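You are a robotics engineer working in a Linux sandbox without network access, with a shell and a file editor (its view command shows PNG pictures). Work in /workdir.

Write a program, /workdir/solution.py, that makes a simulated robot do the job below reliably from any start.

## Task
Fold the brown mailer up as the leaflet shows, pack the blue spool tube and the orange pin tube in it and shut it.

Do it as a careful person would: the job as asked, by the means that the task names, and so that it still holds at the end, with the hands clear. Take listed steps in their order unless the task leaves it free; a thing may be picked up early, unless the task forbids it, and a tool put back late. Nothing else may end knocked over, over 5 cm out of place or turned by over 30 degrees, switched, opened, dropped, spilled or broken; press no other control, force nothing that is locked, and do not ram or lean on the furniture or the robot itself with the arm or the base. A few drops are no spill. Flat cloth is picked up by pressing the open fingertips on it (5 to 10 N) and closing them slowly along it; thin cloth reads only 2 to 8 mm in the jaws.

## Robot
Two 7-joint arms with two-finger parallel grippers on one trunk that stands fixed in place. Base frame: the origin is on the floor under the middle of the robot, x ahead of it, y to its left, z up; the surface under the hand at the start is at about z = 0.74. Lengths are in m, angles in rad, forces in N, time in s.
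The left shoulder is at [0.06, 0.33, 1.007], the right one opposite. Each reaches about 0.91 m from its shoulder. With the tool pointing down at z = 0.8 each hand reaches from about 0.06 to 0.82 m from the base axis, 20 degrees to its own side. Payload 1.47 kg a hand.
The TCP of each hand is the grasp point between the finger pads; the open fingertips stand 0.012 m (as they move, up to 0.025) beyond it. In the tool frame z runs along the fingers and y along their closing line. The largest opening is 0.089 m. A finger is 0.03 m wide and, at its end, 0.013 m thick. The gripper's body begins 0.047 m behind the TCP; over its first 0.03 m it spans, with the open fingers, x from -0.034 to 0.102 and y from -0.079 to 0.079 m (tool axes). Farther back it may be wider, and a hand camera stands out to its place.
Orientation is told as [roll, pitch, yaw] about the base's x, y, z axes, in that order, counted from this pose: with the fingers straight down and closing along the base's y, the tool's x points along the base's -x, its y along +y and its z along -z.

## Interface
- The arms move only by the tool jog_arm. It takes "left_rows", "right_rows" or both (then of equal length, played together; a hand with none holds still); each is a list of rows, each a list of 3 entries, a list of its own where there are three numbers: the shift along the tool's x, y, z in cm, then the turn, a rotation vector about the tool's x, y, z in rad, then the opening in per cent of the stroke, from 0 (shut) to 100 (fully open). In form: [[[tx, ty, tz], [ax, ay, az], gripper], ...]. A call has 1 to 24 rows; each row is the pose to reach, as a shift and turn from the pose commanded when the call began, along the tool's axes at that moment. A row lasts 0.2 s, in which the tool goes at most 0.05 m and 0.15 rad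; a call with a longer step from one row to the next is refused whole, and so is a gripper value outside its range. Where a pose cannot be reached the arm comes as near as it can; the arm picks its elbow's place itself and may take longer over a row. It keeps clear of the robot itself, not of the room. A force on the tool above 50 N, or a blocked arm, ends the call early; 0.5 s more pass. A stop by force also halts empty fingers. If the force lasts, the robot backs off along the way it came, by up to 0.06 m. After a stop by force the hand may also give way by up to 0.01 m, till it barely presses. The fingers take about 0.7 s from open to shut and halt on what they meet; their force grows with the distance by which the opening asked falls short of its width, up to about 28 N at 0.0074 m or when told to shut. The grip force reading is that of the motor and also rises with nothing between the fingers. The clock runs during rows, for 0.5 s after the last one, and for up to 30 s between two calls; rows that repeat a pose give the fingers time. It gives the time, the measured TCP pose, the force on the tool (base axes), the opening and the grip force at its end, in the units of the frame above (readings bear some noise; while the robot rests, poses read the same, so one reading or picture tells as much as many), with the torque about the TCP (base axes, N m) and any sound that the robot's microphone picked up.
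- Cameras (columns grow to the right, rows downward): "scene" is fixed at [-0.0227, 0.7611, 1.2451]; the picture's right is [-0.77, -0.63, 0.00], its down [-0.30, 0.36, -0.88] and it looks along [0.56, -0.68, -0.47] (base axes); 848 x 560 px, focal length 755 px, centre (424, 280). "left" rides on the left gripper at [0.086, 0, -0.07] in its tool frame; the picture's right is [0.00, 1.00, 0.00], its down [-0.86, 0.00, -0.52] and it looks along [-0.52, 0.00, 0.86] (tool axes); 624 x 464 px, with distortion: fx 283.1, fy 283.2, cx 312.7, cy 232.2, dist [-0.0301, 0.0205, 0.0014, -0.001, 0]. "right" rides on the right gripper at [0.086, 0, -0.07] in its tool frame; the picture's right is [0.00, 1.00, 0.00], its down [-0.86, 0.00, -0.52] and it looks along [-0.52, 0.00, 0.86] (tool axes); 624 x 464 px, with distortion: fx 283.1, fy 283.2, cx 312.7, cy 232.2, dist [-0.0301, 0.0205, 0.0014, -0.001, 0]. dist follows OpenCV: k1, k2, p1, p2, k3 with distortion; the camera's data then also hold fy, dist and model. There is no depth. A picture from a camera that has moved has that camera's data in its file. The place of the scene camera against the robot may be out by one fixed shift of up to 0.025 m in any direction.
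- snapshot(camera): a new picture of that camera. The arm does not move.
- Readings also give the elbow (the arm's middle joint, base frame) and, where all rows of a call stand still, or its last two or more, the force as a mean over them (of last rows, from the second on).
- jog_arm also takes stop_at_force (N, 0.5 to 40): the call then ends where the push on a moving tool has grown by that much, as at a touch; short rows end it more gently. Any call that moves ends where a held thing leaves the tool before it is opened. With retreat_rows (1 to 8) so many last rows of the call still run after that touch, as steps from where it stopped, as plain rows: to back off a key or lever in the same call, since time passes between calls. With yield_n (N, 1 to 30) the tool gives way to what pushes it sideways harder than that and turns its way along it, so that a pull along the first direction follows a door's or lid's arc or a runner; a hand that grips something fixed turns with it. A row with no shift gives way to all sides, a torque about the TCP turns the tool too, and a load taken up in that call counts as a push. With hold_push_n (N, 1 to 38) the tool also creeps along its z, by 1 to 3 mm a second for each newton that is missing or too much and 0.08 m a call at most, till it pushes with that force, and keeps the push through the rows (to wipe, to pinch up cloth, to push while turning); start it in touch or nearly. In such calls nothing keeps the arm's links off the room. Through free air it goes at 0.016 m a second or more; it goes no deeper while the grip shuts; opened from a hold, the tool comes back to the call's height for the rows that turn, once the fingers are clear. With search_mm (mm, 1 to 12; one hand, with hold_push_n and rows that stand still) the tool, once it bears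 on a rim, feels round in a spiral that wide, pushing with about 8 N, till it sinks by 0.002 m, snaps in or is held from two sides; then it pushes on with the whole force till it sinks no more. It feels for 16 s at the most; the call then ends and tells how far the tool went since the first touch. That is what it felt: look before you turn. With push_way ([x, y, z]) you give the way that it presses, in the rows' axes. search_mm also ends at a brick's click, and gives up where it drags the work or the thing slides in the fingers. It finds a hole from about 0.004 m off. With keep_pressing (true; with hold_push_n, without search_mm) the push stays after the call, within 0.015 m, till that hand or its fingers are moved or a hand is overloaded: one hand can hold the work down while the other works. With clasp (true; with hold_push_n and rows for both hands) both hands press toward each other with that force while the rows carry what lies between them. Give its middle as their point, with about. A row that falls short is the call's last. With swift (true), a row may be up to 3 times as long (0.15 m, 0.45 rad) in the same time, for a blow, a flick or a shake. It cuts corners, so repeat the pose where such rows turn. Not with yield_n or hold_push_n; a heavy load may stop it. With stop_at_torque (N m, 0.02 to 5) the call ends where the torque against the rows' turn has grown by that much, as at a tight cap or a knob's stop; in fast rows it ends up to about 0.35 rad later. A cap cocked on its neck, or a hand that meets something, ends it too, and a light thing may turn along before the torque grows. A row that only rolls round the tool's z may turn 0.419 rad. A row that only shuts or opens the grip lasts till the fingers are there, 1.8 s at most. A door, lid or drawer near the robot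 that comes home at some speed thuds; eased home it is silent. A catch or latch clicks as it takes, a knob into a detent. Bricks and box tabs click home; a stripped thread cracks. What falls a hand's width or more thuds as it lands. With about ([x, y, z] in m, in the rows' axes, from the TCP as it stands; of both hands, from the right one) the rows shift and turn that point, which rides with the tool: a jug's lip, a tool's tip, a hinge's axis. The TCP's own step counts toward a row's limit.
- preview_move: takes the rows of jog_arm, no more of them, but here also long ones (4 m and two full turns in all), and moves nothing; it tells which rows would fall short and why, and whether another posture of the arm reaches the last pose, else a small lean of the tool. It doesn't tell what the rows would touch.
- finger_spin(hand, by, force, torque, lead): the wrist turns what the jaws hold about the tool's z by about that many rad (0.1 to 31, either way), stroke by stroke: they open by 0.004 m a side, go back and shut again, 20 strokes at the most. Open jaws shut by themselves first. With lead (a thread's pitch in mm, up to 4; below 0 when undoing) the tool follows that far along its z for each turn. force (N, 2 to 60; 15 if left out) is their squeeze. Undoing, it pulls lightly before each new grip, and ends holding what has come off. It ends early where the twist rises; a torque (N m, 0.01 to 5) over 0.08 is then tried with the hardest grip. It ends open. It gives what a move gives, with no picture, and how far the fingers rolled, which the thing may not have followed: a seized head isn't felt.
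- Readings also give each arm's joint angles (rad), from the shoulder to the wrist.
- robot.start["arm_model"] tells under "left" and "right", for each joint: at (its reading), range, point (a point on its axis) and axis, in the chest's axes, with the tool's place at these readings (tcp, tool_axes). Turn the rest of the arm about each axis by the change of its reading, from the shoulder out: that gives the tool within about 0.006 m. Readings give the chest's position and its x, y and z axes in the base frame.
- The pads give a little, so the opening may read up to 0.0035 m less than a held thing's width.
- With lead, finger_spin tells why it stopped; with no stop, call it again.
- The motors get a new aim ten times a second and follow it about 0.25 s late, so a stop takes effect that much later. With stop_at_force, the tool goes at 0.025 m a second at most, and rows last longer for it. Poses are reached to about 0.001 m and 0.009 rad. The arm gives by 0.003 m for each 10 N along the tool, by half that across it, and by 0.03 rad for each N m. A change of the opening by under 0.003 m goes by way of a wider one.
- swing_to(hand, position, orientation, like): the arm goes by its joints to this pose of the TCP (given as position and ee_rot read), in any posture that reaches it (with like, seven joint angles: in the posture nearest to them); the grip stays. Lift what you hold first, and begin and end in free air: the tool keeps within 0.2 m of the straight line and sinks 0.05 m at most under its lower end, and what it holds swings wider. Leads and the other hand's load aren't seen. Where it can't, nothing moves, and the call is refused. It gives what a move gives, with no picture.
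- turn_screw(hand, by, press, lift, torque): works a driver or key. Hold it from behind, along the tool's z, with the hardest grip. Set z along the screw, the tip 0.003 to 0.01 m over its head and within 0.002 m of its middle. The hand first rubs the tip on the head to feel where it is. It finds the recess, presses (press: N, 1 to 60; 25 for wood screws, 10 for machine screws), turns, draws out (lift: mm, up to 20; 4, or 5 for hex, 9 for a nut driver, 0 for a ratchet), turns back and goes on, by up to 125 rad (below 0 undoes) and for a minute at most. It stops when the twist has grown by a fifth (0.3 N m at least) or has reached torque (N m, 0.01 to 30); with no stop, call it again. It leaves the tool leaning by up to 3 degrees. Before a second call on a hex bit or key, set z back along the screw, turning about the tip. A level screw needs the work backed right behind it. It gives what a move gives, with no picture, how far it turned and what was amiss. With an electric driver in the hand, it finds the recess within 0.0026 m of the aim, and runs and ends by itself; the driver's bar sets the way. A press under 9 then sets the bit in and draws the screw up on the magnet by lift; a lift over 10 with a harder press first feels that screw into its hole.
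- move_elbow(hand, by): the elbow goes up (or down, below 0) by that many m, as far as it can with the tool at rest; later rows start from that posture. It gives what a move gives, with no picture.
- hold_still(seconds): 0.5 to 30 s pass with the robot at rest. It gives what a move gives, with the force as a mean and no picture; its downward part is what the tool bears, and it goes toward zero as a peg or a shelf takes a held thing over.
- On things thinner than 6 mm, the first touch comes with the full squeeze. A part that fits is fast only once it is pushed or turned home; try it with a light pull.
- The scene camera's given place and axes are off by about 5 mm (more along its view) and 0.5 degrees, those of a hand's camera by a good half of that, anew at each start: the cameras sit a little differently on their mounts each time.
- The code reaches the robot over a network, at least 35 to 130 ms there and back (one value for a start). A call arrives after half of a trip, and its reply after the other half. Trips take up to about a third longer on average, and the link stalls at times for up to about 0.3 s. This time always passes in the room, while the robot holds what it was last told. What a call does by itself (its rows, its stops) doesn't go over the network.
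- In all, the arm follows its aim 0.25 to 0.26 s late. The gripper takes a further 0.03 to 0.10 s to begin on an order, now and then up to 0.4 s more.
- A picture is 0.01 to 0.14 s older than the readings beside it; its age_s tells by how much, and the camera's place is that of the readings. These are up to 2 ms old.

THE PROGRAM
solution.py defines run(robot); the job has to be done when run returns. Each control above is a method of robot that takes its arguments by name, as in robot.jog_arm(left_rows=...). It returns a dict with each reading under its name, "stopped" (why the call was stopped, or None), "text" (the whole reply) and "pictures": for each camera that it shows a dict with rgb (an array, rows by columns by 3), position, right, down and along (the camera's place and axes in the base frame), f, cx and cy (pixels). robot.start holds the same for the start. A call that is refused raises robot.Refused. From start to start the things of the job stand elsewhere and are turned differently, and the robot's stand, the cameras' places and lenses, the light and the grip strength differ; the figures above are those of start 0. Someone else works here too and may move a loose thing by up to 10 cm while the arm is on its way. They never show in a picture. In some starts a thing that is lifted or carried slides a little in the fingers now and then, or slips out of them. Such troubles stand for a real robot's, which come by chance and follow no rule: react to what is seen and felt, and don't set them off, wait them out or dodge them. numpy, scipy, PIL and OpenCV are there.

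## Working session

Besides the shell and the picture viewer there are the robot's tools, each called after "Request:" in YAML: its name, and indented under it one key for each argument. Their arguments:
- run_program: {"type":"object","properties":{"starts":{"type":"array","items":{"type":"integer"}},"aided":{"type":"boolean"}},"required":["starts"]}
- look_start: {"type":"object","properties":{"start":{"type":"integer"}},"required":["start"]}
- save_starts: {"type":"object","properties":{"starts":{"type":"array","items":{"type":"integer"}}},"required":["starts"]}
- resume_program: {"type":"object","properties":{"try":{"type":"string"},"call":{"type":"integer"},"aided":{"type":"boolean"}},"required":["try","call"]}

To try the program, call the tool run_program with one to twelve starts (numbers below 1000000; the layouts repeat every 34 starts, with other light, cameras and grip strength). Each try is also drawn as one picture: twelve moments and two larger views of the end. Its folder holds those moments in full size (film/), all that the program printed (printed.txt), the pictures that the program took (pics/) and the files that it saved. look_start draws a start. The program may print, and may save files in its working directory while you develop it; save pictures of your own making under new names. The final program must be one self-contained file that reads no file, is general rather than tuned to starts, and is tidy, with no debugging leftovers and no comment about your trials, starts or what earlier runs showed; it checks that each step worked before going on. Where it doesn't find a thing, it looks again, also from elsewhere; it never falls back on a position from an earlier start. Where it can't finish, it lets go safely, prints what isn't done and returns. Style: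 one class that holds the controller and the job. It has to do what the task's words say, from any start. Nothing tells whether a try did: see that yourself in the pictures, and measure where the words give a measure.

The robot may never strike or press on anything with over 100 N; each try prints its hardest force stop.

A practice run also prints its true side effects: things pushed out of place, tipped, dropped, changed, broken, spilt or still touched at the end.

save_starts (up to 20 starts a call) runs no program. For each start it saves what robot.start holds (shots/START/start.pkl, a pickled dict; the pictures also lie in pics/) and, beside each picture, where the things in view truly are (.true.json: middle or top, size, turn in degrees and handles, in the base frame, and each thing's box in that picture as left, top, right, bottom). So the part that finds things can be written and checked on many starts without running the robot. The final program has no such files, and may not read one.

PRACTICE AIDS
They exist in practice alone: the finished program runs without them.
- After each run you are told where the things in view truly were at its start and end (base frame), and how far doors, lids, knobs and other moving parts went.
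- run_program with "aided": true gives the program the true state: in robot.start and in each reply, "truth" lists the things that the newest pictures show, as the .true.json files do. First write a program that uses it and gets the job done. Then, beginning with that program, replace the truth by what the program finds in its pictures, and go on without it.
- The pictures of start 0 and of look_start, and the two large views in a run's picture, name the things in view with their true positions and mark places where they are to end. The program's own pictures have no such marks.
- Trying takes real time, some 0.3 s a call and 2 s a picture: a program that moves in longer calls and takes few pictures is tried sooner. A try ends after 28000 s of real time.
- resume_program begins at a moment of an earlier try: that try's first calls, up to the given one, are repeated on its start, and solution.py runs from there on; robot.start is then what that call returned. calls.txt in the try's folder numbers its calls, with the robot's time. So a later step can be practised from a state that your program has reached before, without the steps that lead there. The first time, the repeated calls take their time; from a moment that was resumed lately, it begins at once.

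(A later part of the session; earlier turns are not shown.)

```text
truly, at the end (base frame, m): brown mailer middle [0.551, 0.023, 0.741], turned -88.0 degrees; brown mailer right wall top middle [0.555, -0.062, 0.8], turned to 92.9 degrees (shut 90.0, open 0.0); brown mailer left wall top middle [0.547, 0.108, 0.801], turned to 88.4 degrees (shut 90.0, open 0.0); brown mailer right lid wing middle [0.555, -0.053, 0.777], turned to 91.9 degrees (shut 90.0, open 0.0); brown mailer right outer wall middle [0.555, -0.065, 0.771], turned to 89.6 degrees (shut 90.0, open 0.0); brown mailer right inner wall middle [0.554, -0.058, 0.771], turned to 86.4 degrees (shut 90.0, open 0.0); brown mailer left outer wall middle [0.547, 0.112, 0.771], turned to 89.5 degrees (shut 90.0, open 0.0); brown mailer left inner wall middle [0.548, 0.105, 0.772], turned to 90.9 degrees (shut 90.0, open 0.0); brown mailer lid middle [0.551, 0.023, 0.798], turned to 91.4 degrees (shut 90.0, open 0.0); brown mailer back wall middle [0.602, 0.025, 0.771], turned to 91.3 degrees (shut 90.0, open 0.0); brown mailer front wall middle [0.499, 0.021, 0.771], turned to 89.1 degrees (shut 90.0, open 0.0); brown mailer tuck flap middle [0.502, 0.021, 0.77], turned to 88.2 degrees (shut 90.0, open 0.0)
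truly, parts that move: brown mailer right inner wall turns from 90 (shut) to 0 (open) degrees: -0 at the start, -0 to 109 on the way, 86.4 at the end; brown mailer right wall top turns from 90 (shut) to 0 (open) degrees: -0 at the start, -0.3 to 99 on the way, 92.9 at the end; brown mailer right outer wall turns from 90 (shut) to 0 (open) degrees: -0 at the start, -0.1 to 90.5 on the way, 89.6 at the end; brown mailer right front ear turns from 90 (shut) to 0 (open) degrees: -0 at the start, -2.8 to 160.7 on the way, 89.8 at the end; brown mailer right back ear turns from 90 (shut) to 0 (open) degrees: 0 at the start, -30.4 to 162.3 on the way, 89.4 at the end; brown mailer left front ear turns from 90 (shut) to 0 (open) degrees: -0 at the start, -2.8 to 161.2 on the way, 89.4 at the end; brown mailer right lid wing turns from 90 (shut) to 0 (open) degrees: 0 at the start, 0 to 157.3 on the way, 91.9 at the end; brown mailer front wall turns from 90 (shut) to 0 (open) degrees: 0 at the start, 0 to 135.9 on the way, 89.1 at the end
The mailer is folded, packed and shut.

start 367: the program ran to its end; ended at 773 s after 414 calls; force stops 0; side effects: none; picture: runs/085_start367/film.png
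truly, at the start (base frame, m): brown mailer middle [0.463, -0.039, 0.741], turned -99.0 degrees; blue spool tube middle [0.458, 0.308, 0.753], turned -50.0 degrees; brown mailer inside top [0.467, -0.04, 0.743], turned -99.0 degrees; orange pin tube middle [0.499, -0.283, 0.753], turned 155.0 degrees; brown mailer right inner wall middle [0.434, -0.22, 0.741], turned to -0.0 degrees (shut 90.0, open 0.0); brown mailer right wall top middle [0.439, -0.188, 0.741], turned to -0.0 degrees (shut 90.0, open 0.0); brown mailer right outer wall middle [0.444, -0.156, 0.741], turned to -0.0 degrees (shut 90.0, open 0.0); brown mailer right back ear middle [0.525, -0.157, 0.741], turned to 0.0 degrees (shut 90.0, open 0.0); brown mailer right front ear middle [0.367, -0.133, 0.741], turned to -0.0 degrees (shut 90.0, open 0.0); brown mailer right lid wing middle [0.606, -0.161, 0.741], turned to 0.0 degrees (shut 90.0, open 0.0); brown mailer back wall middle [0.543, -0.052, 0.741], turned to -0.0 degrees (shut 90.0, open 0.0); brown mailer left inner wall middle [0.491, 0.142, 0.741], turned to -0.0 degrees (shut 90.0, open 0.0); brown mailer lid middle [0.621, -0.064, 0.741], turned to -0.0 degrees (shut 90.0, open 0.0); brown mailer front wall middle [0.383, -0.027, 0.741], turned to 0.0 degrees (shut 90.0, open 0.0); brown mailer left wall top middle [0.486, 0.11, 0.741], turned to -0.0 degrees (shut 90.0, open 0.0); brown mailer left front ear middle [0.401, 0.079, 0.741], turned to -0.0 degrees (shut 90.0, open 0.0)
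truly, at the end (base frame, m): brown mailer middle [0.488, 0.022, 0.741], turned -90.0 degrees; brown mailer right wall top middle [0.487, -0.064, 0.8], turned to 91.8 degrees (shut 90.0, open 0.0); brown mailer left wall top middle [0.489, 0.107, 0.801], turned to 87.4 degrees (shut 90.0, open 0.0); brown mailer right lid wing middle [0.489, -0.055, 0.777], turned to 91.6 degrees (shut 90.0, open 0.0); brown mailer right outer wall middle [0.487, -0.067, 0.771], turned to 89.5 degrees (shut 90.0, open 0.0); brown mailer left outer wall middle [0.489, 0.11, 0.771], turned to 89.5 degrees (shut 90.0, open 0.0); brown mailer right inner wall middle [0.487, -0.06, 0.772], turned to 87.5 degrees (shut 90.0, open 0.0); brown mailer left inner wall middle [0.489, 0.103, 0.772], turned to 91.9 degrees (shut 90.0, open 0.0); brown mailer lid middle [0.488, 0.022, 0.798], turned to 91.4 degrees (shut 90.0, open 0.0); brown mailer back wall middle [0.539, 0.021, 0.771], turned to 91.3 degrees (shut 90.0, open 0.0); brown mailer front wall middle [0.436, 0.022, 0.771], turned to 89.1 degrees (shut 90.0, open 0.0)
truly, parts that move: brown mailer right inner wall turns from 90 (shut) to 0 (open) degrees: -0 at the start, -0 to 108.6 on the way, 87.5 at the end; brown mailer right wall top turns from 90 (shut) to 0 (open) degrees: -0 at the start, -0.4 to 98.9 on the way, 91.8 at the end; brown mailer right outer wall turns from 90 (shut) to 0 (open) degrees: -0 at the start, -0 to 90.5 on the way, 89.5 at the end; brown mailer right back ear turns from 90 (shut) to 0 (open) degrees: 0 at the start, -37.8 to 162.6 on the way, 89.8 at the end; brown mailer right front ear turns from 90 (shut) to 0 (open) degrees: -0 at the start, -3.3 to 161.7 on the way, 89.5 at the end; brown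 mailer right lid wing turns from 90 (shut) to 0 (open) degrees: 0 at the start, -3.1 to 157 on the way, 91.6 at the end; brown mailer back wall turns from 90 (shut) to 0 (open) degrees: -0 at the start, -0 to 150.7 on the way, 91.3 at the end; brown mailer left inner wall turns from 90 (shut) to 0 (open) degrees: -0 at the start, -0 to 109.1 on the way, 91.9 at the end
The mailer is folded, packed and shut.

start 368: the program ran to its end; ended at 791 s after 390 calls; force stops 0; side effects: none; picture: runs/085_start368/film.png
truly, at the start (base frame, m): brown mailer middle [0.528, -0.059, 0.741], turned -67.0 degrees; blue spool tube middle [0.518, 0.22, 0.753], turned 68.0 degrees; brown mailer inside top [0.532, -0.057, 0.743], turned -67.0 degrees; orange pin tube middle [0.419, -0.251, 0.753], turned -115.0 degrees; brown mailer left inner wall middle [0.456, 0.109, 0.741], turned to -0.0 degrees (shut 90.0, open 0.0); brown mailer left lid wing middle [0.637, 0.095, 0.741], turned to 0.0 degrees (shut 90.0, open 0.0); brown mailer left back ear middle [0.559, 0.071, 0.741], turned to 0.0 degrees (shut 90.0, open 0.0); brown mailer left wall top middle [0.468, 0.08, 0.741], turned to -0.0 degrees (shut 90.0, open 0.0); brown mailer left outer wall middle [0.481, 0.05, 0.741], turned to -0.0 degrees (shut 90.0, open 0.0); brown mailer right front ear middle [0.498, -0.189, 0.741], turned to -0.0 degrees (shut 90.0, open 0.0); brown mailer front wall middle [0.454, -0.091, 0.741], turned to 0.0 degrees (shut 90.0, open 0.0); brown mailer lid middle [0.675, 0.005, 0.741], turned to -0.0 degrees (shut 90.0, open 0.0); brown mailer back wall middle [0.603, -0.027, 0.741], turned to -0.0 degrees (shut 90.0, open 0.0); brown mailer left front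 ear middle [0.412, 0.008, 0.741], turned to -0.0 degrees (shut 90.0, open 0.0); brown mailer right outer wall middle [0.575, -0.167, 0.741], turned to -0.0 degrees (shut 90.0, open 0.0); brown mailer right wall top middle [0.588, -0.197, 0.741], turned to -0.0 degrees (shut 90.0, open 0.0)
truly, at the end (base frame, m): brown mailer middle [0.484, 0.022, 0.741], turned -87.0 degrees; brown mailer right wall top middle [0.488, -0.063, 0.8], turned to 93.2 degrees (shut 90.0, open 0.0); brown mailer left wall top middle [0.48, 0.107, 0.801], turned to 88.6 degrees (shut 90.0, open 0.0); brown mailer right lid wing middle [0.489, -0.054, 0.777], turned to 92.8 degrees (shut 90.0, open 0.0); brown mailer right outer wall middle [0.488, -0.067, 0.771], turned to 89.6 degrees (shut 90.0, open 0.0); brown mailer left outer wall middle [0.48, 0.11, 0.771], turned to 89.5 degrees (shut 90.0, open 0.0); brown mailer right inner wall middle [0.488, -0.06, 0.771], turned to 86.0 degrees (shut 90.0, open 0.0); brown mailer left inner wall middle [0.481, 0.103, 0.772], turned to 90.7 degrees (shut 90.0, open 0.0); brown mailer lid middle [0.484, 0.022, 0.798], turned to 91.4 degrees (shut 90.0, open 0.0); brown mailer front wall middle [0.432, 0.019, 0.771], turned to 89.0 degrees (shut 90.0, open 0.0); brown mailer back wall middle [0.535, 0.024, 0.771], turned to 91.3 degrees (shut 90.0, open 0.0)
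truly, parts that move: brown mailer left inner wall turns from 90 (shut) to 0 (open) degrees: -0 at the start, -0 to 109.4 on the way, 90.7 at the end; brown mailer left lid wing turns from 90 (shut) to 0 (open) degrees: 0 at the start, 0 to 154.9 on the way, 90.7 at the end; brown mailer left back ear turns from 90 (shut) to 0 (open) degrees: 0 at the start, -36.2 to 149.1 on the way, 89.5 at the end; brown mailer left wall top turns from 90 (shut) to 0 (open) degrees: -0 at the start, -0 to 98.3 on the way, 88.6 at the end; brown mailer left outer wall turns from 90 (shut) to 0 (open) degrees: -0 at the start, -0.1 to 90.4 on the way, 89.5 at the end; brown mailer right front ear turns from 90 (shut) to 0 (open) degrees: -0 at the start, -6.8 to 159 on the way, 89.4 at the end; brown mailer front wall turns from 90 (shut) to 0 (open) degrees: 0 at the start, 0 to 138.1 on the way, 89 at the end; brown mailer lid turns from 90 (shut) to 0 (open) degrees: -0 at the start, -3.2 to 91.4 on the way, 91.4 at the end
The mailer is folded, packed and shut.

start 369: the program ran to its end; ended at 755 s after 394 calls; force stops 0; side effects: none; picture: runs/085_start369/film.png
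truly, at the start (base frame, m): brown mailer middle [0.626, 0.236, 0.742], turned -102.0 degrees; blue spool tube middle [0.531, 0.398, 0.753], turned -97.0 degrees; brown mailer inside top [0.63, 0.236, 0.743], turned -102.0 degrees; orange pin tube middle [0.65, -0.179, 0.753], turned -54.0 degrees; brown mailer left front ear middle [0.57, 0.358, 0.742], turned to 0.5 degrees (shut 90.0, open 0.0); brown mailer right inner wall middle [0.589, 0.057, 0.742], turned to 0.1 degrees (shut 90.0, open 0.0); brown mailer front wall middle [0.547, 0.253, 0.742], turned to -0.0 degrees (shut 90.0, open 0.0); brown mailer left wall top middle [0.656, 0.384, 0.742], turned to 0.2 degrees (shut 90.0, open 0.0); brown mailer left outer wall middle [0.65, 0.352, 0.742], turned to 0.1 degrees (shut 90.0, open 0.0); brown mailer left inner wall middle [0.663, 0.415, 0.742], turned to 0.2 degrees (shut 90.0, open 0.0); brown mailer right wall top middle [0.595, 0.089, 0.742], turned to 0.1 degrees (shut 90.0, open 0.0); brown mailer right front ear middle [0.526, 0.147, 0.742], turned to 0.1 degrees (shut 90.0, open 0.0); brown mailer right outer wall middle [0.602, 0.121, 0.742], turned to -0.1 degrees (shut 90.0, open 0.0); brown mailer left back ear middle [0.725, 0.325, 0.742], turned to 0.1 degrees (shut 90.0, open 0.0); brown mailer right back ear middle [0.682, 0.115, 0.742], turned to 0.1 degrees (shut 90.0, open 0.0); brown mailer back wall middle [0.705, 0.22, 0.742], turned to -0.0 degrees (shut 90.0, open 0.0)
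truly, at the end (base frame, m): brown mailer middle [0.545, 0.022, 0.741], turned -88.0 degrees; brown mailer right wall top middle [0.547, -0.063, 0.801], turned to 87.7 degrees (shut 90.0, open 0.0); brown mailer left wall top middle [0.543, 0.107, 0.801], turned to 88.3 degrees (shut 90.0, open 0.0); brown mailer right lid wing middle [0.548, -0.055, 0.777], turned to 89.4 degrees (shut 90.0, open 0.0); brown mailer right outer wall middle [0.547, -0.067, 0.771], turned to 89.5 degrees (shut 90.0, open 0.0); brown mailer left outer wall middle [0.543, 0.11, 0.771], turned to 89.5 degrees (shut 90.0, open 0.0); brown mailer right inner wall middle [0.547, -0.059, 0.772], turned to 91.6 degrees (shut 90.0, open 0.0); brown mailer left inner wall middle [0.543, 0.103, 0.772], turned to 91.0 degrees (shut 90.0, open 0.0); brown mailer lid middle [0.545, 0.022, 0.798], turned to 91.3 degrees (shut 90.0, open 0.0); brown mailer back wall middle [0.596, 0.023, 0.771], turned to 91.3 degrees (shut 90.0, open 0.0); brown mailer front wall middle [0.493, 0.02, 0.771], turned to 88.6 degrees (shut 90.0, open 0.0)
truly, parts that move: brown mailer left front ear turns from 90 (shut) to 0 (open) degrees: 0.5 at the start, -3 to 157.4 on the way, 89.4 at the end; brown mailer right inner wall turns from 90 (shut) to 0 (open) degrees: 0.1 at the start, 0.1 to 108.9 on the way, 91.6 at the end; brown mailer front wall turns from 90 (shut) to 0 (open) degrees: -0 at the start, -0 to 136 on the way, 88.6 at the end; brown mailer left wall top turns from 90 (shut) to 0 (open) degrees: 0.2 at the start, 0.2 to 99.5 on the way, 88.3 at the end; brown mailer left outer wall turns from 90 (shut) to 0 (open) degrees: 0.1 at the start, -0 to 90.4 on the way, 89.5 at the end; brown mailer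 left inner wall turns from 90 (shut) to 0 (open) degrees: 0.2 at the start, 0.1 to 108.9 on the way, 91 at the end; brown mailer right wall top turns from 90 (shut) to 0 (open) degrees: 0.1 at the start, -0.3 to 98.9 on the way, 87.7 at the end; brown mailer right front ear turns from 90 (shut) to 0 (open) degrees: 0.1 at the start, -3 to 158.7 on the way, 89.4 at the end
The mailer is folded, packed and shut.
```

```bash
cd /workdir; ls runs/085_start358 runs/085_start358/film; for s in 358 362; do ls runs/085_start$s/pics/*.png | xargs -n1 basename | tail -22 | tr '\n' ' '; echo; done; python3 - <<'E'
import glob
from PIL import Image, ImageDraw
W=Image.new('RGB',(4*416,3*310))
for k,s in enumerate(range(358,370)):
    L=sorted(glob.glob(f'runs/085_start{s}/pics/*_right.png'),key=lambda p:int(p.split('/')[-1].split('_')[0]))
    p=L[-2]; im=Image.open(p).convert('RGB').crop((150,60,470,300)).resize((416,310),Image.LANCZOS)
    ImageDraw.Draw(im).text((4,4),f"{s} {p.split('/')[-1]}",fill=(255,255,0)); W.paste(im,(k%4*416,k//4*310))
W.save('view/m.png')
E
```

```text
runs/085_start358:
calls.txt
film
film.png
pics
printed.txt
solution.py

runs/085_start358/film:
00_0s.png
01_66s.png
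02_119s.png
03_229s.png
04_334s.png
05_403s.png
06_448s.png
07_555s.png
08_638s.png
09_699s.png
10_754s.png
11_807s.png
382_left.png 383_right.png 390_right.png 391_scene.png 399_right.png 400_scene.png 404_left.png 405_right.png 406_scene.png 411_left.png 412_scene.png 420_left.png 421_scene.png 429_left.png 430_scene.png 434_left.png 435_right.png 436_scene.png 458_left.png 459_right.png 460_scene.png 462_left.png 
703_left.png 704_right.png 711_right.png 712_scene.png 720_right.png 721_scene.png 725_left.png 726_right.png 727_scene.png 732_left.png 733_scene.png 741_left.png 742_scene.png 750_left.png 751_scene.png 756_left.png 757_right.png 758_scene.png 780_left.png 781_right.png 782_scene.png 784_left.png 
```

View /workdir/view/m.png

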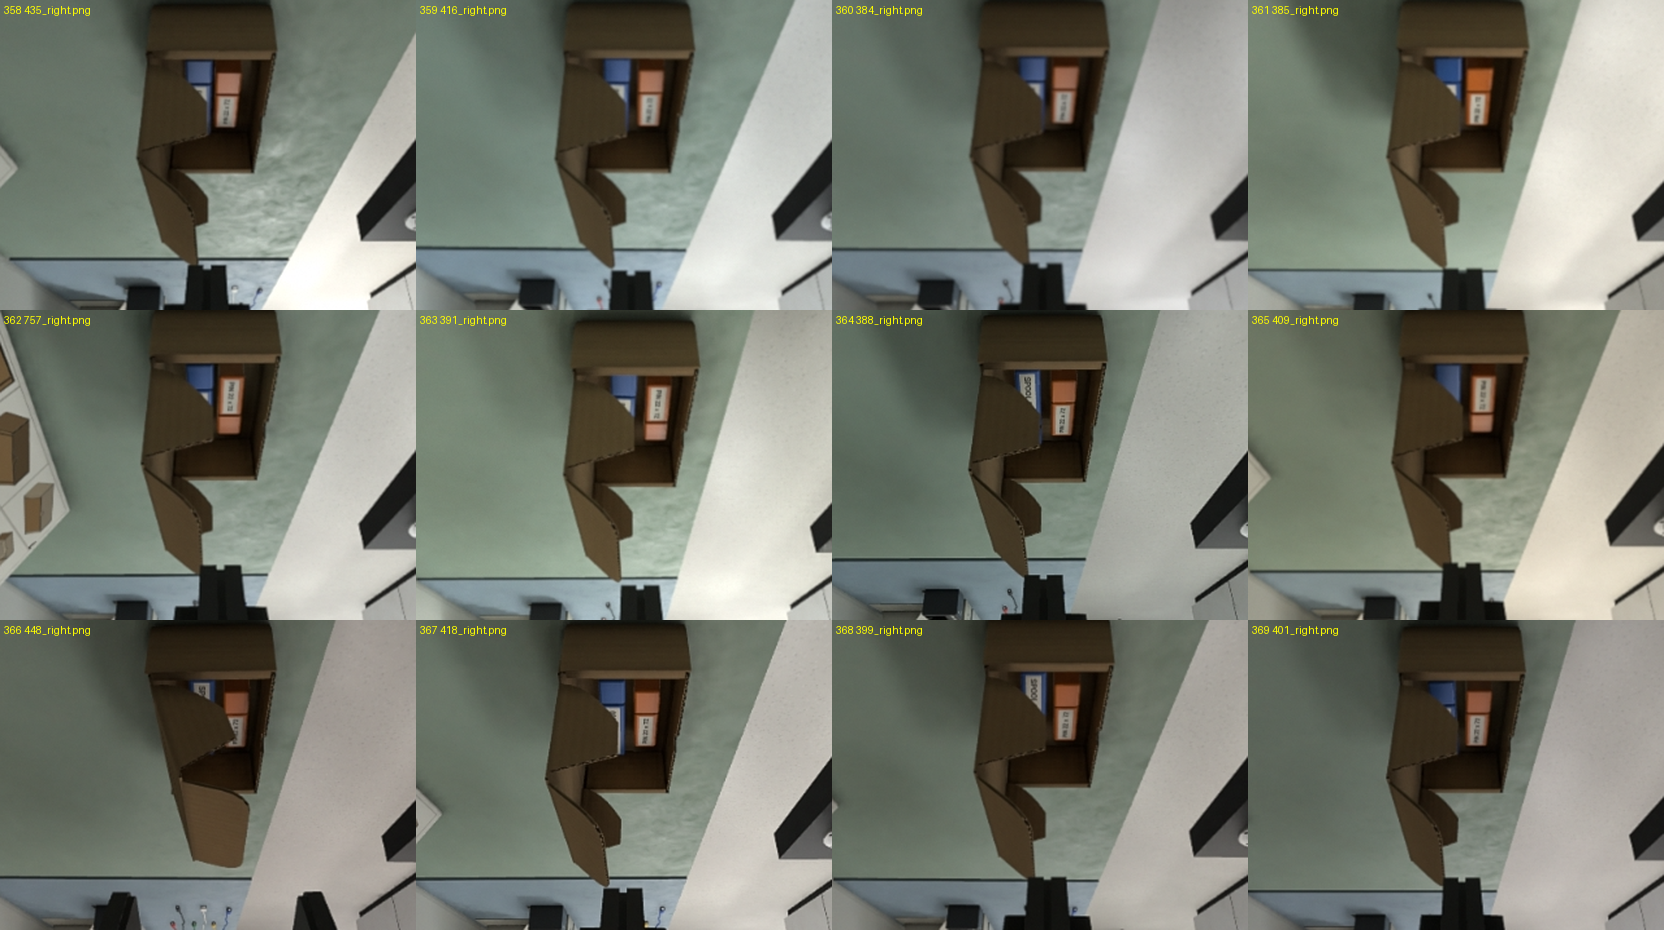

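```bash
cd /workdir && python3 - <<'E'
import glob
from PIL import Image, ImageDraw
W=Image.new('RGB',(4*416,3*275))
for k,s in enumerate(range(358,370)):
    p=sorted(glob.glob(f'runs/085_start{s}/film/*.png'))[-1]; im=Image.open(p).convert('RGB')
    im=im.resize((416,275),Image.LANCZOS)
    ImageDraw.Draw(im).text((4,4),f"{s}",fill=(255,255,0)); W.paste(im,(k%4*416,k//4*275))
W.save('view/m2.png')
E
head -5 runs/085_start362/calls.txt; awk '{print $4}' runs/085_start362/calls.txt | sort | uniq -c; cat runs/085_start362/printed.txt; for s in $(seq 358 369); do echo -n "$s: $(ls runs/085_start$s/pics/*.png | wc -l) pics; "; done
```

```text
1 1.3 s swing_to
2 3.3 s swing_to
3 3.4 s snapshot
4 3.6 s snapshot
5 3.8 s snapshot
      8 hold_still
    413 jog_arm
    193 snapshot
    136 swing_to
The mailer is folded, packed and shut.
358: 119 pics; 359: 113 pics; 360: 103 pics; 361: 103 pics; 362: 196 pics; 363: 106 pics; 364: 103 pics; 365: 114 pics; 366: 123 pics; 367: 113 pics; 368: 107 pics; 369: 108 pics; 
```

View /workdir/view/m2.png

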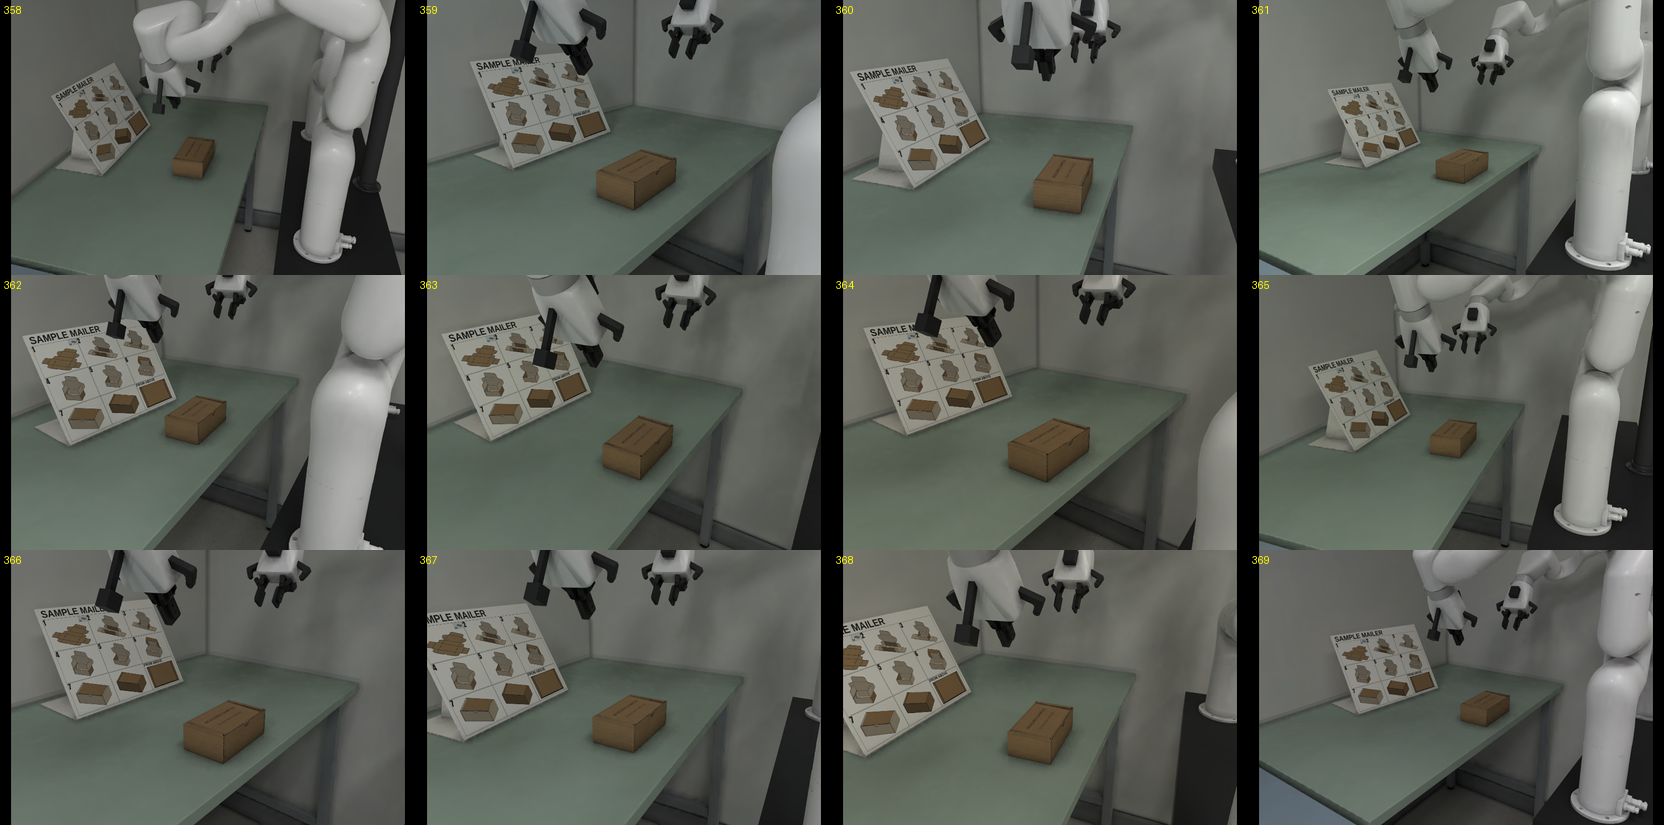

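View /workdir/runs/085_start362/film.png

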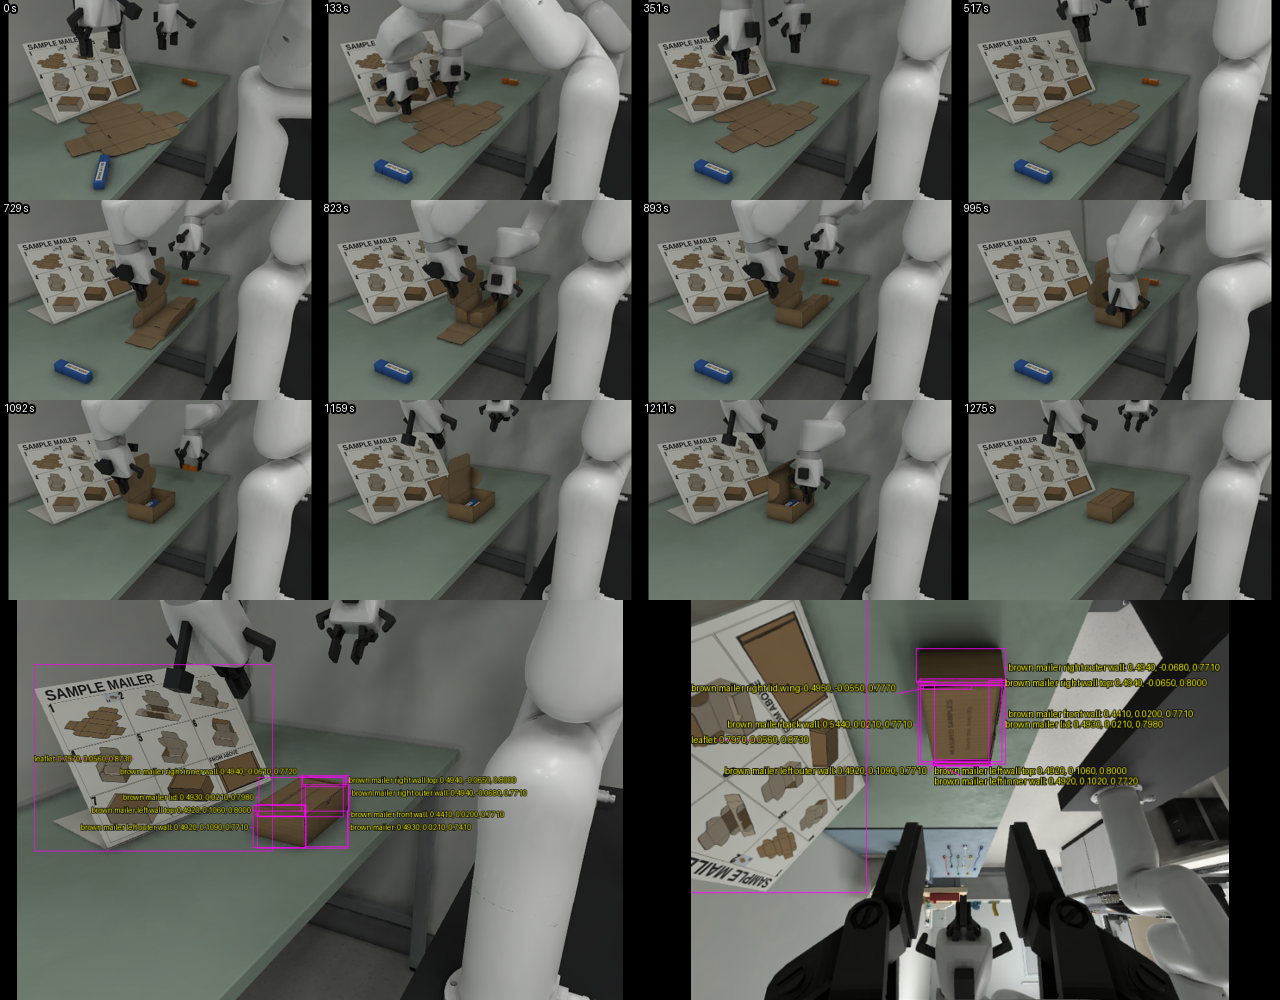

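```bash
cd /workdir; cmp solution.py final_085.py && echo same; wc -l solution.py; ls -t | head -20; grep -nE "open\(|pickle|np\.load|imread|imwrite|truth|\.save\(" solution.py | head; grep -nE "^class |^def " solution.py
```

```text
same
1785 solution.py
view
runs
src_085
final_085.py
solution.py
e91.py
w2.py
w1.py
src_083
x15.py
x14.py
e90.py
sq.py
src_081
e16.py
t43.py
t42.py
final_079.py
src_079
933:    def flap_in_the_open(self):
1005:                if self.flap_in_the_open() or (abs(before - (self.sunk(), self.state[2])) < (4, 1.5)).all():
45:class Setback(Exception):
49:class Unfinished(Exception):
53:def vec(*values):
57:def sin(angle):
61:def cos(angle):
65:def bearing(v):
69:def wrap(angle, period=360):
73:def turn_x(angle):
78:def turn_y(angle):
83:def turn_z(angle):
88:def turn(rotation_vector):
92:def to_room(point):
96:def corners(xs, ys, zs):
102:def tip_length(gap):
107:def tool_axes(lean, spin):
111:def pose(point, lean=(0, 0), spin=0, gap=0, contact=(0, 0, 0)):
116:def pose_from_axes(tip, axes, gap, near_spin):
124:def touching(point, normal, lean, spin):
131:def tcp(p):
136:def moved(p, x=0, y=0, z=0):
140:def raised(p, z):
144:def opened(p, gap):
148:def carried(p, origin, yaw):
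154:def mirrored(p):
158:def mirrored_in_y(p):
162:def hook(hinge, length, angle, depth, bite=0, x=35, lean=27):
173:def shoulder(hand):
177:def reaching_lean(hand, point):
184:def hand_shapes(p):
199:def clearance(p, points):
207:def forward(hand, joints):
219:def posture(hand, p):
240:def both_halves(*half):
244:def mailer_panels():
266:def mailer_model():
295:def panel_frames(state):
305:def on_panels(frames, panel, points):
309:def first_card(frames, eye, points):
325:def project(view, points):
332:def shadow(view, shape):
343:def sample(image, pixels):
350:def ramp(values, low, high):
354:def tints(rgb):
360:def warmth(rgb):
366:def card_tint(rgb):
376:def match_edges(view, frames, reach):
432:def edge_slopes(view, frames, match):
446:def tube_points(tube, place):
453:def tube_blobs(view, tube):
468:def fit_tube(tube, blobs, frames, perched):
507:def footprint(*outlines):
515:def mailer_footprint(state):
521:def grown(cells, x, y):
525:def cells_showing(views, red, yellow):
535:class MailerJob:
1784:def run(robot):
```

Request:
run_program:
  starts: [370,371,372,373,374,375,376,377,378,379,380,381]
  aided: false

```text
start 370: the program ran to its end; ended at 740 s after 391 calls; force stops 0; side effects: none; picture: runs/086_start370/film.png
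truly, at the start (base frame, m): brown mailer middle [0.532, -0.004, 0.741], turned -140.0 degrees; blue spool tube middle [0.527, 0.352, 0.753], turned -156.0 degrees; brown mailer inside top [0.535, -0.007, 0.743], turned -140.0 degrees; orange pin tube middle [0.691, -0.275, 0.753], turned -79.0 degrees; brown mailer right inner wall middle [0.393, -0.122, 0.741], turned to -0.0 degrees (shut 90.0, open 0.0); brown mailer right wall top middle [0.417, -0.101, 0.741], turned to -0.0 degrees (shut 90.0, open 0.0); brown mailer right back ear middle [0.502, -0.134, 0.741], turned to 0.0 degrees (shut 90.0, open 0.0); brown mailer front wall middle [0.48, 0.058, 0.741], turned to 0.0 degrees (shut 90.0, open 0.0); brown mailer right outer wall middle [0.442, -0.08, 0.741], turned to -0.0 degrees (shut 90.0, open 0.0); brown mailer left front ear middle [0.563, 0.126, 0.741], turned to -0.0 degrees (shut 90.0, open 0.0); brown mailer right lid wing middle [0.561, -0.19, 0.741], turned to 0.0 degrees (shut 90.0, open 0.0); brown mailer right front ear middle [0.399, -0.012, 0.741], turned to -0.0 degrees (shut 90.0, open 0.0); brown mailer back wall middle [0.585, -0.066, 0.741], turned to -0.0 degrees (shut 90.0, open 0.0); brown mailer left outer wall middle [0.623, 0.072, 0.741], turned to -0.0 degrees (shut 90.0, open 0.0); brown mailer lid middle [0.636, -0.127, 0.741], turned to -0.0 degrees (shut 90.0, open 0.0); brown mailer left wall top middle [0.648, 0.093, 0.741], turned to -0.0 degrees (shut 90.0, open 0.0)
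truly, at the end (base frame, m): brown mailer middle [0.493, 0.023, 0.741], turned -87.0 degrees; brown mailer left wall top middle [0.488, 0.108, 0.8], turned to 92.8 degrees (shut 90.0, open 0.0); brown mailer right wall top middle [0.497, -0.062, 0.8], turned to 93.4 degrees (shut 90.0, open 0.0); brown mailer right lid wing middle [0.498, -0.053, 0.777], turned to 92.0 degrees (shut 90.0, open 0.0); brown mailer left outer wall middle [0.488, 0.112, 0.771], turned to 89.5 degrees (shut 90.0, open 0.0); brown mailer right outer wall middle [0.497, -0.065, 0.771], turned to 89.5 degrees (shut 90.0, open 0.0); brown mailer left inner wall middle [0.489, 0.104, 0.771], turned to 86.5 degrees (shut 90.0, open 0.0); brown mailer right inner wall middle [0.497, -0.058, 0.771], turned to 85.8 degrees (shut 90.0, open 0.0); brown mailer lid middle [0.493, 0.023, 0.798], turned to 91.3 degrees (shut 90.0, open 0.0); brown mailer back wall middle [0.543, 0.026, 0.771], turned to 91.3 degrees (shut 90.0, open 0.0); brown mailer front wall middle [0.441, 0.021, 0.771], turned to 89.0 degrees (shut 90.0, open 0.0)
truly, parts that move: brown mailer right inner wall turns from 90 (shut) to 0 (open) degrees: -0 at the start, -0 to 108.7 on the way, 85.8 at the end; brown mailer right wall top turns from 90 (shut) to 0 (open) degrees: -0 at the start, -0.3 to 99 on the way, 93.4 at the end; brown mailer right back ear turns from 90 (shut) to 0 (open) degrees: 0 at the start, -31.6 to 162.3 on the way, 89.5 at the end; brown mailer front wall turns from 90 (shut) to 0 (open) degrees: 0 at the start, 0 to 137.5 on the way, 89 at the end; brown mailer right outer wall turns from 90 (shut) to 0 (open) degrees: -0 at the start, -0.1 to 90.5 on the way, 89.5 at the end; brown mailer left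 front ear turns from 90 (shut) to 0 (open) degrees: -0 at the start, -5.6 to 159.1 on the way, 89.4 at the end; brown mailer right lid wing turns from 90 (shut) to 0 (open) degrees: 0 at the start, -3.2 to 158 on the way, 92 at the end; brown mailer right front ear turns from 90 (shut) to 0 (open) degrees: -0 at the start, -5.6 to 160 on the way, 89.5 at the end
The mailer is folded, packed and shut.

start 371: the program ran to its end; ended at 769 s after 383 calls; force stops 0; side effects: none; picture: runs/086_start371/film.png
truly, at the start (base frame, m): brown mailer middle [0.619, -0.083, 0.741], turned -109.0 degrees; blue spool tube middle [0.697, 0.319, 0.753], turned -22.0 degrees; brown mailer inside top [0.623, -0.084, 0.743], turned -109.0 degrees; orange pin tube middle [0.635, -0.432, 0.753], turned 119.0 degrees; brown mailer right inner wall middle [0.559, -0.256, 0.741], turned to -0.0 degrees (shut 90.0, open 0.0); brown mailer right wall top middle [0.57, -0.225, 0.741], turned to -0.0 degrees (shut 90.0, open 0.0); brown mailer right front ear middle [0.509, -0.158, 0.741], turned to -0.0 degrees (shut 90.0, open 0.0); brown mailer right outer wall middle [0.58, -0.194, 0.741], turned to -0.0 degrees (shut 90.0, open 0.0); brown mailer right back ear middle [0.659, -0.21, 0.741], turned to 0.0 degrees (shut 90.0, open 0.0); brown mailer front wall middle [0.543, -0.056, 0.741], turned to 0.0 degrees (shut 90.0, open 0.0); brown mailer right lid wing middle [0.739, -0.228, 0.741], turned to 0.0 degrees (shut 90.0, open 0.0); brown mailer back wall middle [0.696, -0.109, 0.741], turned to -0.0 degrees (shut 90.0, open 0.0); brown mailer lid middle [0.771, -0.135, 0.741], turned to -0.0 degrees (shut 90.0, open 0.0); brown mailer left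 front ear middle [0.579, 0.045, 0.741], turned to -0.0 degrees (shut 90.0, open 0.0); brown mailer left outer wall middle [0.657, 0.029, 0.741], turned to -0.0 degrees (shut 90.0, open 0.0); brown mailer left back ear middle [0.729, -0.007, 0.741], turned to 0.0 degrees (shut 90.0, open 0.0)
truly, at the end (base frame, m): brown mailer middle [0.547, 0.025, 0.741], turned -86.0 degrees; brown mailer right wall top middle [0.553, -0.06, 0.8], turned to 92.1 degrees (shut 90.0, open 0.0); brown mailer left wall top middle [0.541, 0.11, 0.8], turned to 90.9 degrees (shut 90.0, open 0.0); brown mailer right lid wing middle [0.553, -0.051, 0.777], turned to 91.3 degrees (shut 90.0, open 0.0); brown mailer right outer wall middle [0.553, -0.063, 0.771], turned to 89.5 degrees (shut 90.0, open 0.0); brown mailer left outer wall middle [0.541, 0.114, 0.771], turned to 89.5 degrees (shut 90.0, open 0.0); brown mailer right inner wall middle [0.552, -0.056, 0.771], turned to 87.2 degrees (shut 90.0, open 0.0); brown mailer left inner wall middle [0.542, 0.107, 0.772], turned to 88.4 degrees (shut 90.0, open 0.0); brown mailer lid middle [0.547, 0.025, 0.798], turned to 91.3 degrees (shut 90.0, open 0.0); brown mailer back wall middle [0.598, 0.029, 0.771], turned to 91.3 degrees (shut 90.0, open 0.0); brown mailer front wall middle [0.494, 0.022, 0.771], turned to 87.5 degrees (shut 90.0, open 0.0)
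truly, parts that move: brown mailer right inner wall turns from 90 (shut) to 0 (open) degrees: -0 at the start, -0 to 109.9 on the way, 87.2 at the end; brown mailer right wall top turns from 90 (shut) to 0 (open) degrees: -0 at the start, -0.4 to 98.6 on the way, 92.1 at the end; brown mailer right front ear turns from 90 (shut) to 0 (open) degrees: -0 at the start, -5 to 161 on the way, 89.7 at the end; brown mailer right outer wall turns from 90 (shut) to 0 (open) degrees: -0 at the start, -0.1 to 90.4 on the way, 89.5 at the end; brown mailer right back ear turns from 90 (shut) to 0 (open) degrees: 0 at the start, -30.9 to 158.4 on the way, 89.4 at the end; brown mailer front wall turns from 90 (shut) to 0 (open) degrees: 0 at the start, 0 to 137.2 on the way, 87.5 at the end; brown mailer right lid wing turns from 90 (shut) to 0 (open) degrees: 0 at the start, 0 to 155.9 on the way, 91.3 at the end; brown mailer back wall turns from 90 (shut) to 0 (open) degrees: -0 at the start, -0 to 149.1 on the way, 91.3 at the end
The mailer is folded, packed and shut.

start 372: the program ran to its end; ended at 842 s after 439 calls; force stops 0; side effects: none; picture: runs/086_start372/film.png
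truly, at the start (base frame, m): brown mailer middle [0.605, 0.007, 0.741], turned -35.0 degrees; blue spool tube middle [0.444, 0.287, 0.753], turned -159.0 degrees; brown mailer inside top [0.608, 0.011, 0.743], turned -35.0 degrees; orange pin tube middle [0.618, -0.157, 0.753], turned -39.0 degrees; brown mailer left inner wall middle [0.455, 0.112, 0.741], turned to 0.0 degrees (shut 90.0, open 0.0); brown mailer left wall top middle [0.481, 0.093, 0.741], turned to 0.0 degrees (shut 90.0, open 0.0); brown mailer left back ear middle [0.562, 0.134, 0.741], turned to 0.0 degrees (shut 90.0, open 0.0); brown mailer left outer wall middle [0.508, 0.075, 0.741], turned to -0.0 degrees (shut 90.0, open 0.0); brown mailer left lid wing middle [0.616, 0.195, 0.741], turned to 0.0 degrees (shut 90.0, open 0.0); brown mailer left front ear middle [0.472, 0.003, 0.742], turned to 0.0 degrees (shut 90.0, open 0.0)
truly, at the end (base frame, m): brown mailer middle [0.483, 0.024, 0.741], turned -84.0 degrees; brown mailer right wall top middle [0.492, -0.06, 0.8], turned to 93.1 degrees (shut 90.0, open 0.0); brown mailer left wall top middle [0.474, 0.109, 0.801], turned to 87.6 degrees (shut 90.0, open 0.0); brown mailer right lid wing middle [0.492, -0.051, 0.777], turned to 92.1 degrees (shut 90.0, open 0.0); brown mailer right outer wall middle [0.492, -0.064, 0.771], turned to 89.6 degrees (shut 90.0, open 0.0); brown mailer left outer wall middle [0.473, 0.112, 0.771], turned to 89.5 degrees (shut 90.0, open 0.0); brown mailer right inner wall middle [0.491, -0.057, 0.771], turned to 86.2 degrees (shut 90.0, open 0.0); brown mailer left inner wall middle [0.474, 0.105, 0.772], turned to 91.7 degrees (shut 90.0, open 0.0); brown mailer lid middle [0.483, 0.024, 0.798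], turned to 91.3 degrees (shut 90.0, open 0.0); brown mailer front wall middle [0.431, 0.019, 0.771], turned to 89.0 degrees (shut 90.0, open 0.0); brown mailer back wall middle [0.533, 0.03, 0.771], turned to 91.3 degrees (shut 90.0, open 0.0)
truly, parts that move: brown mailer left inner wall turns from 90 (shut) to 0 (open) degrees: 0 at the start, 0 to 109.5 on the way, 91.7 at the end; brown mailer left wall top turns from 90 (shut) to 0 (open) degrees: 0 at the start, 0 to 98.4 on the way, 87.6 at the end; brown mailer left back ear turns from 90 (shut) to 0 (open) degrees: 0 at the start, -34 to 149.6 on the way, 89.5 at the end; brown mailer left outer wall turns from 90 (shut) to 0 (open) degrees: -0 at the start, -0.1 to 90.4 on the way, 89.5 at the end; brown mailer left lid wing turns from 90 (shut) to 0 (open) degrees: 0 at the start, 0 to 157.4 on the way, 91.9 at the end; brown mailer left front ear turns from 90 (shut) to 0 (open) degrees: 0 at the start, -5.9 to 163.1 on the way, 89.4 at the end; brown mailer front wall turns from 90 (shut) to 0 (open) degrees: 0 at the start, -0.1 to 137.7 on the way, 89 at the end; brown mailer right front ear turns from 90 (shut) to 0 (open) degrees: -0 at the start, -5.9 to 163 on the way, 89.7 at the end
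The mailer is folded, packed and shut.

start 373: the program ran to its end; ended at 704 s after 363 calls; force stops 0; side effects: none; picture: runs/086_start373/film.png
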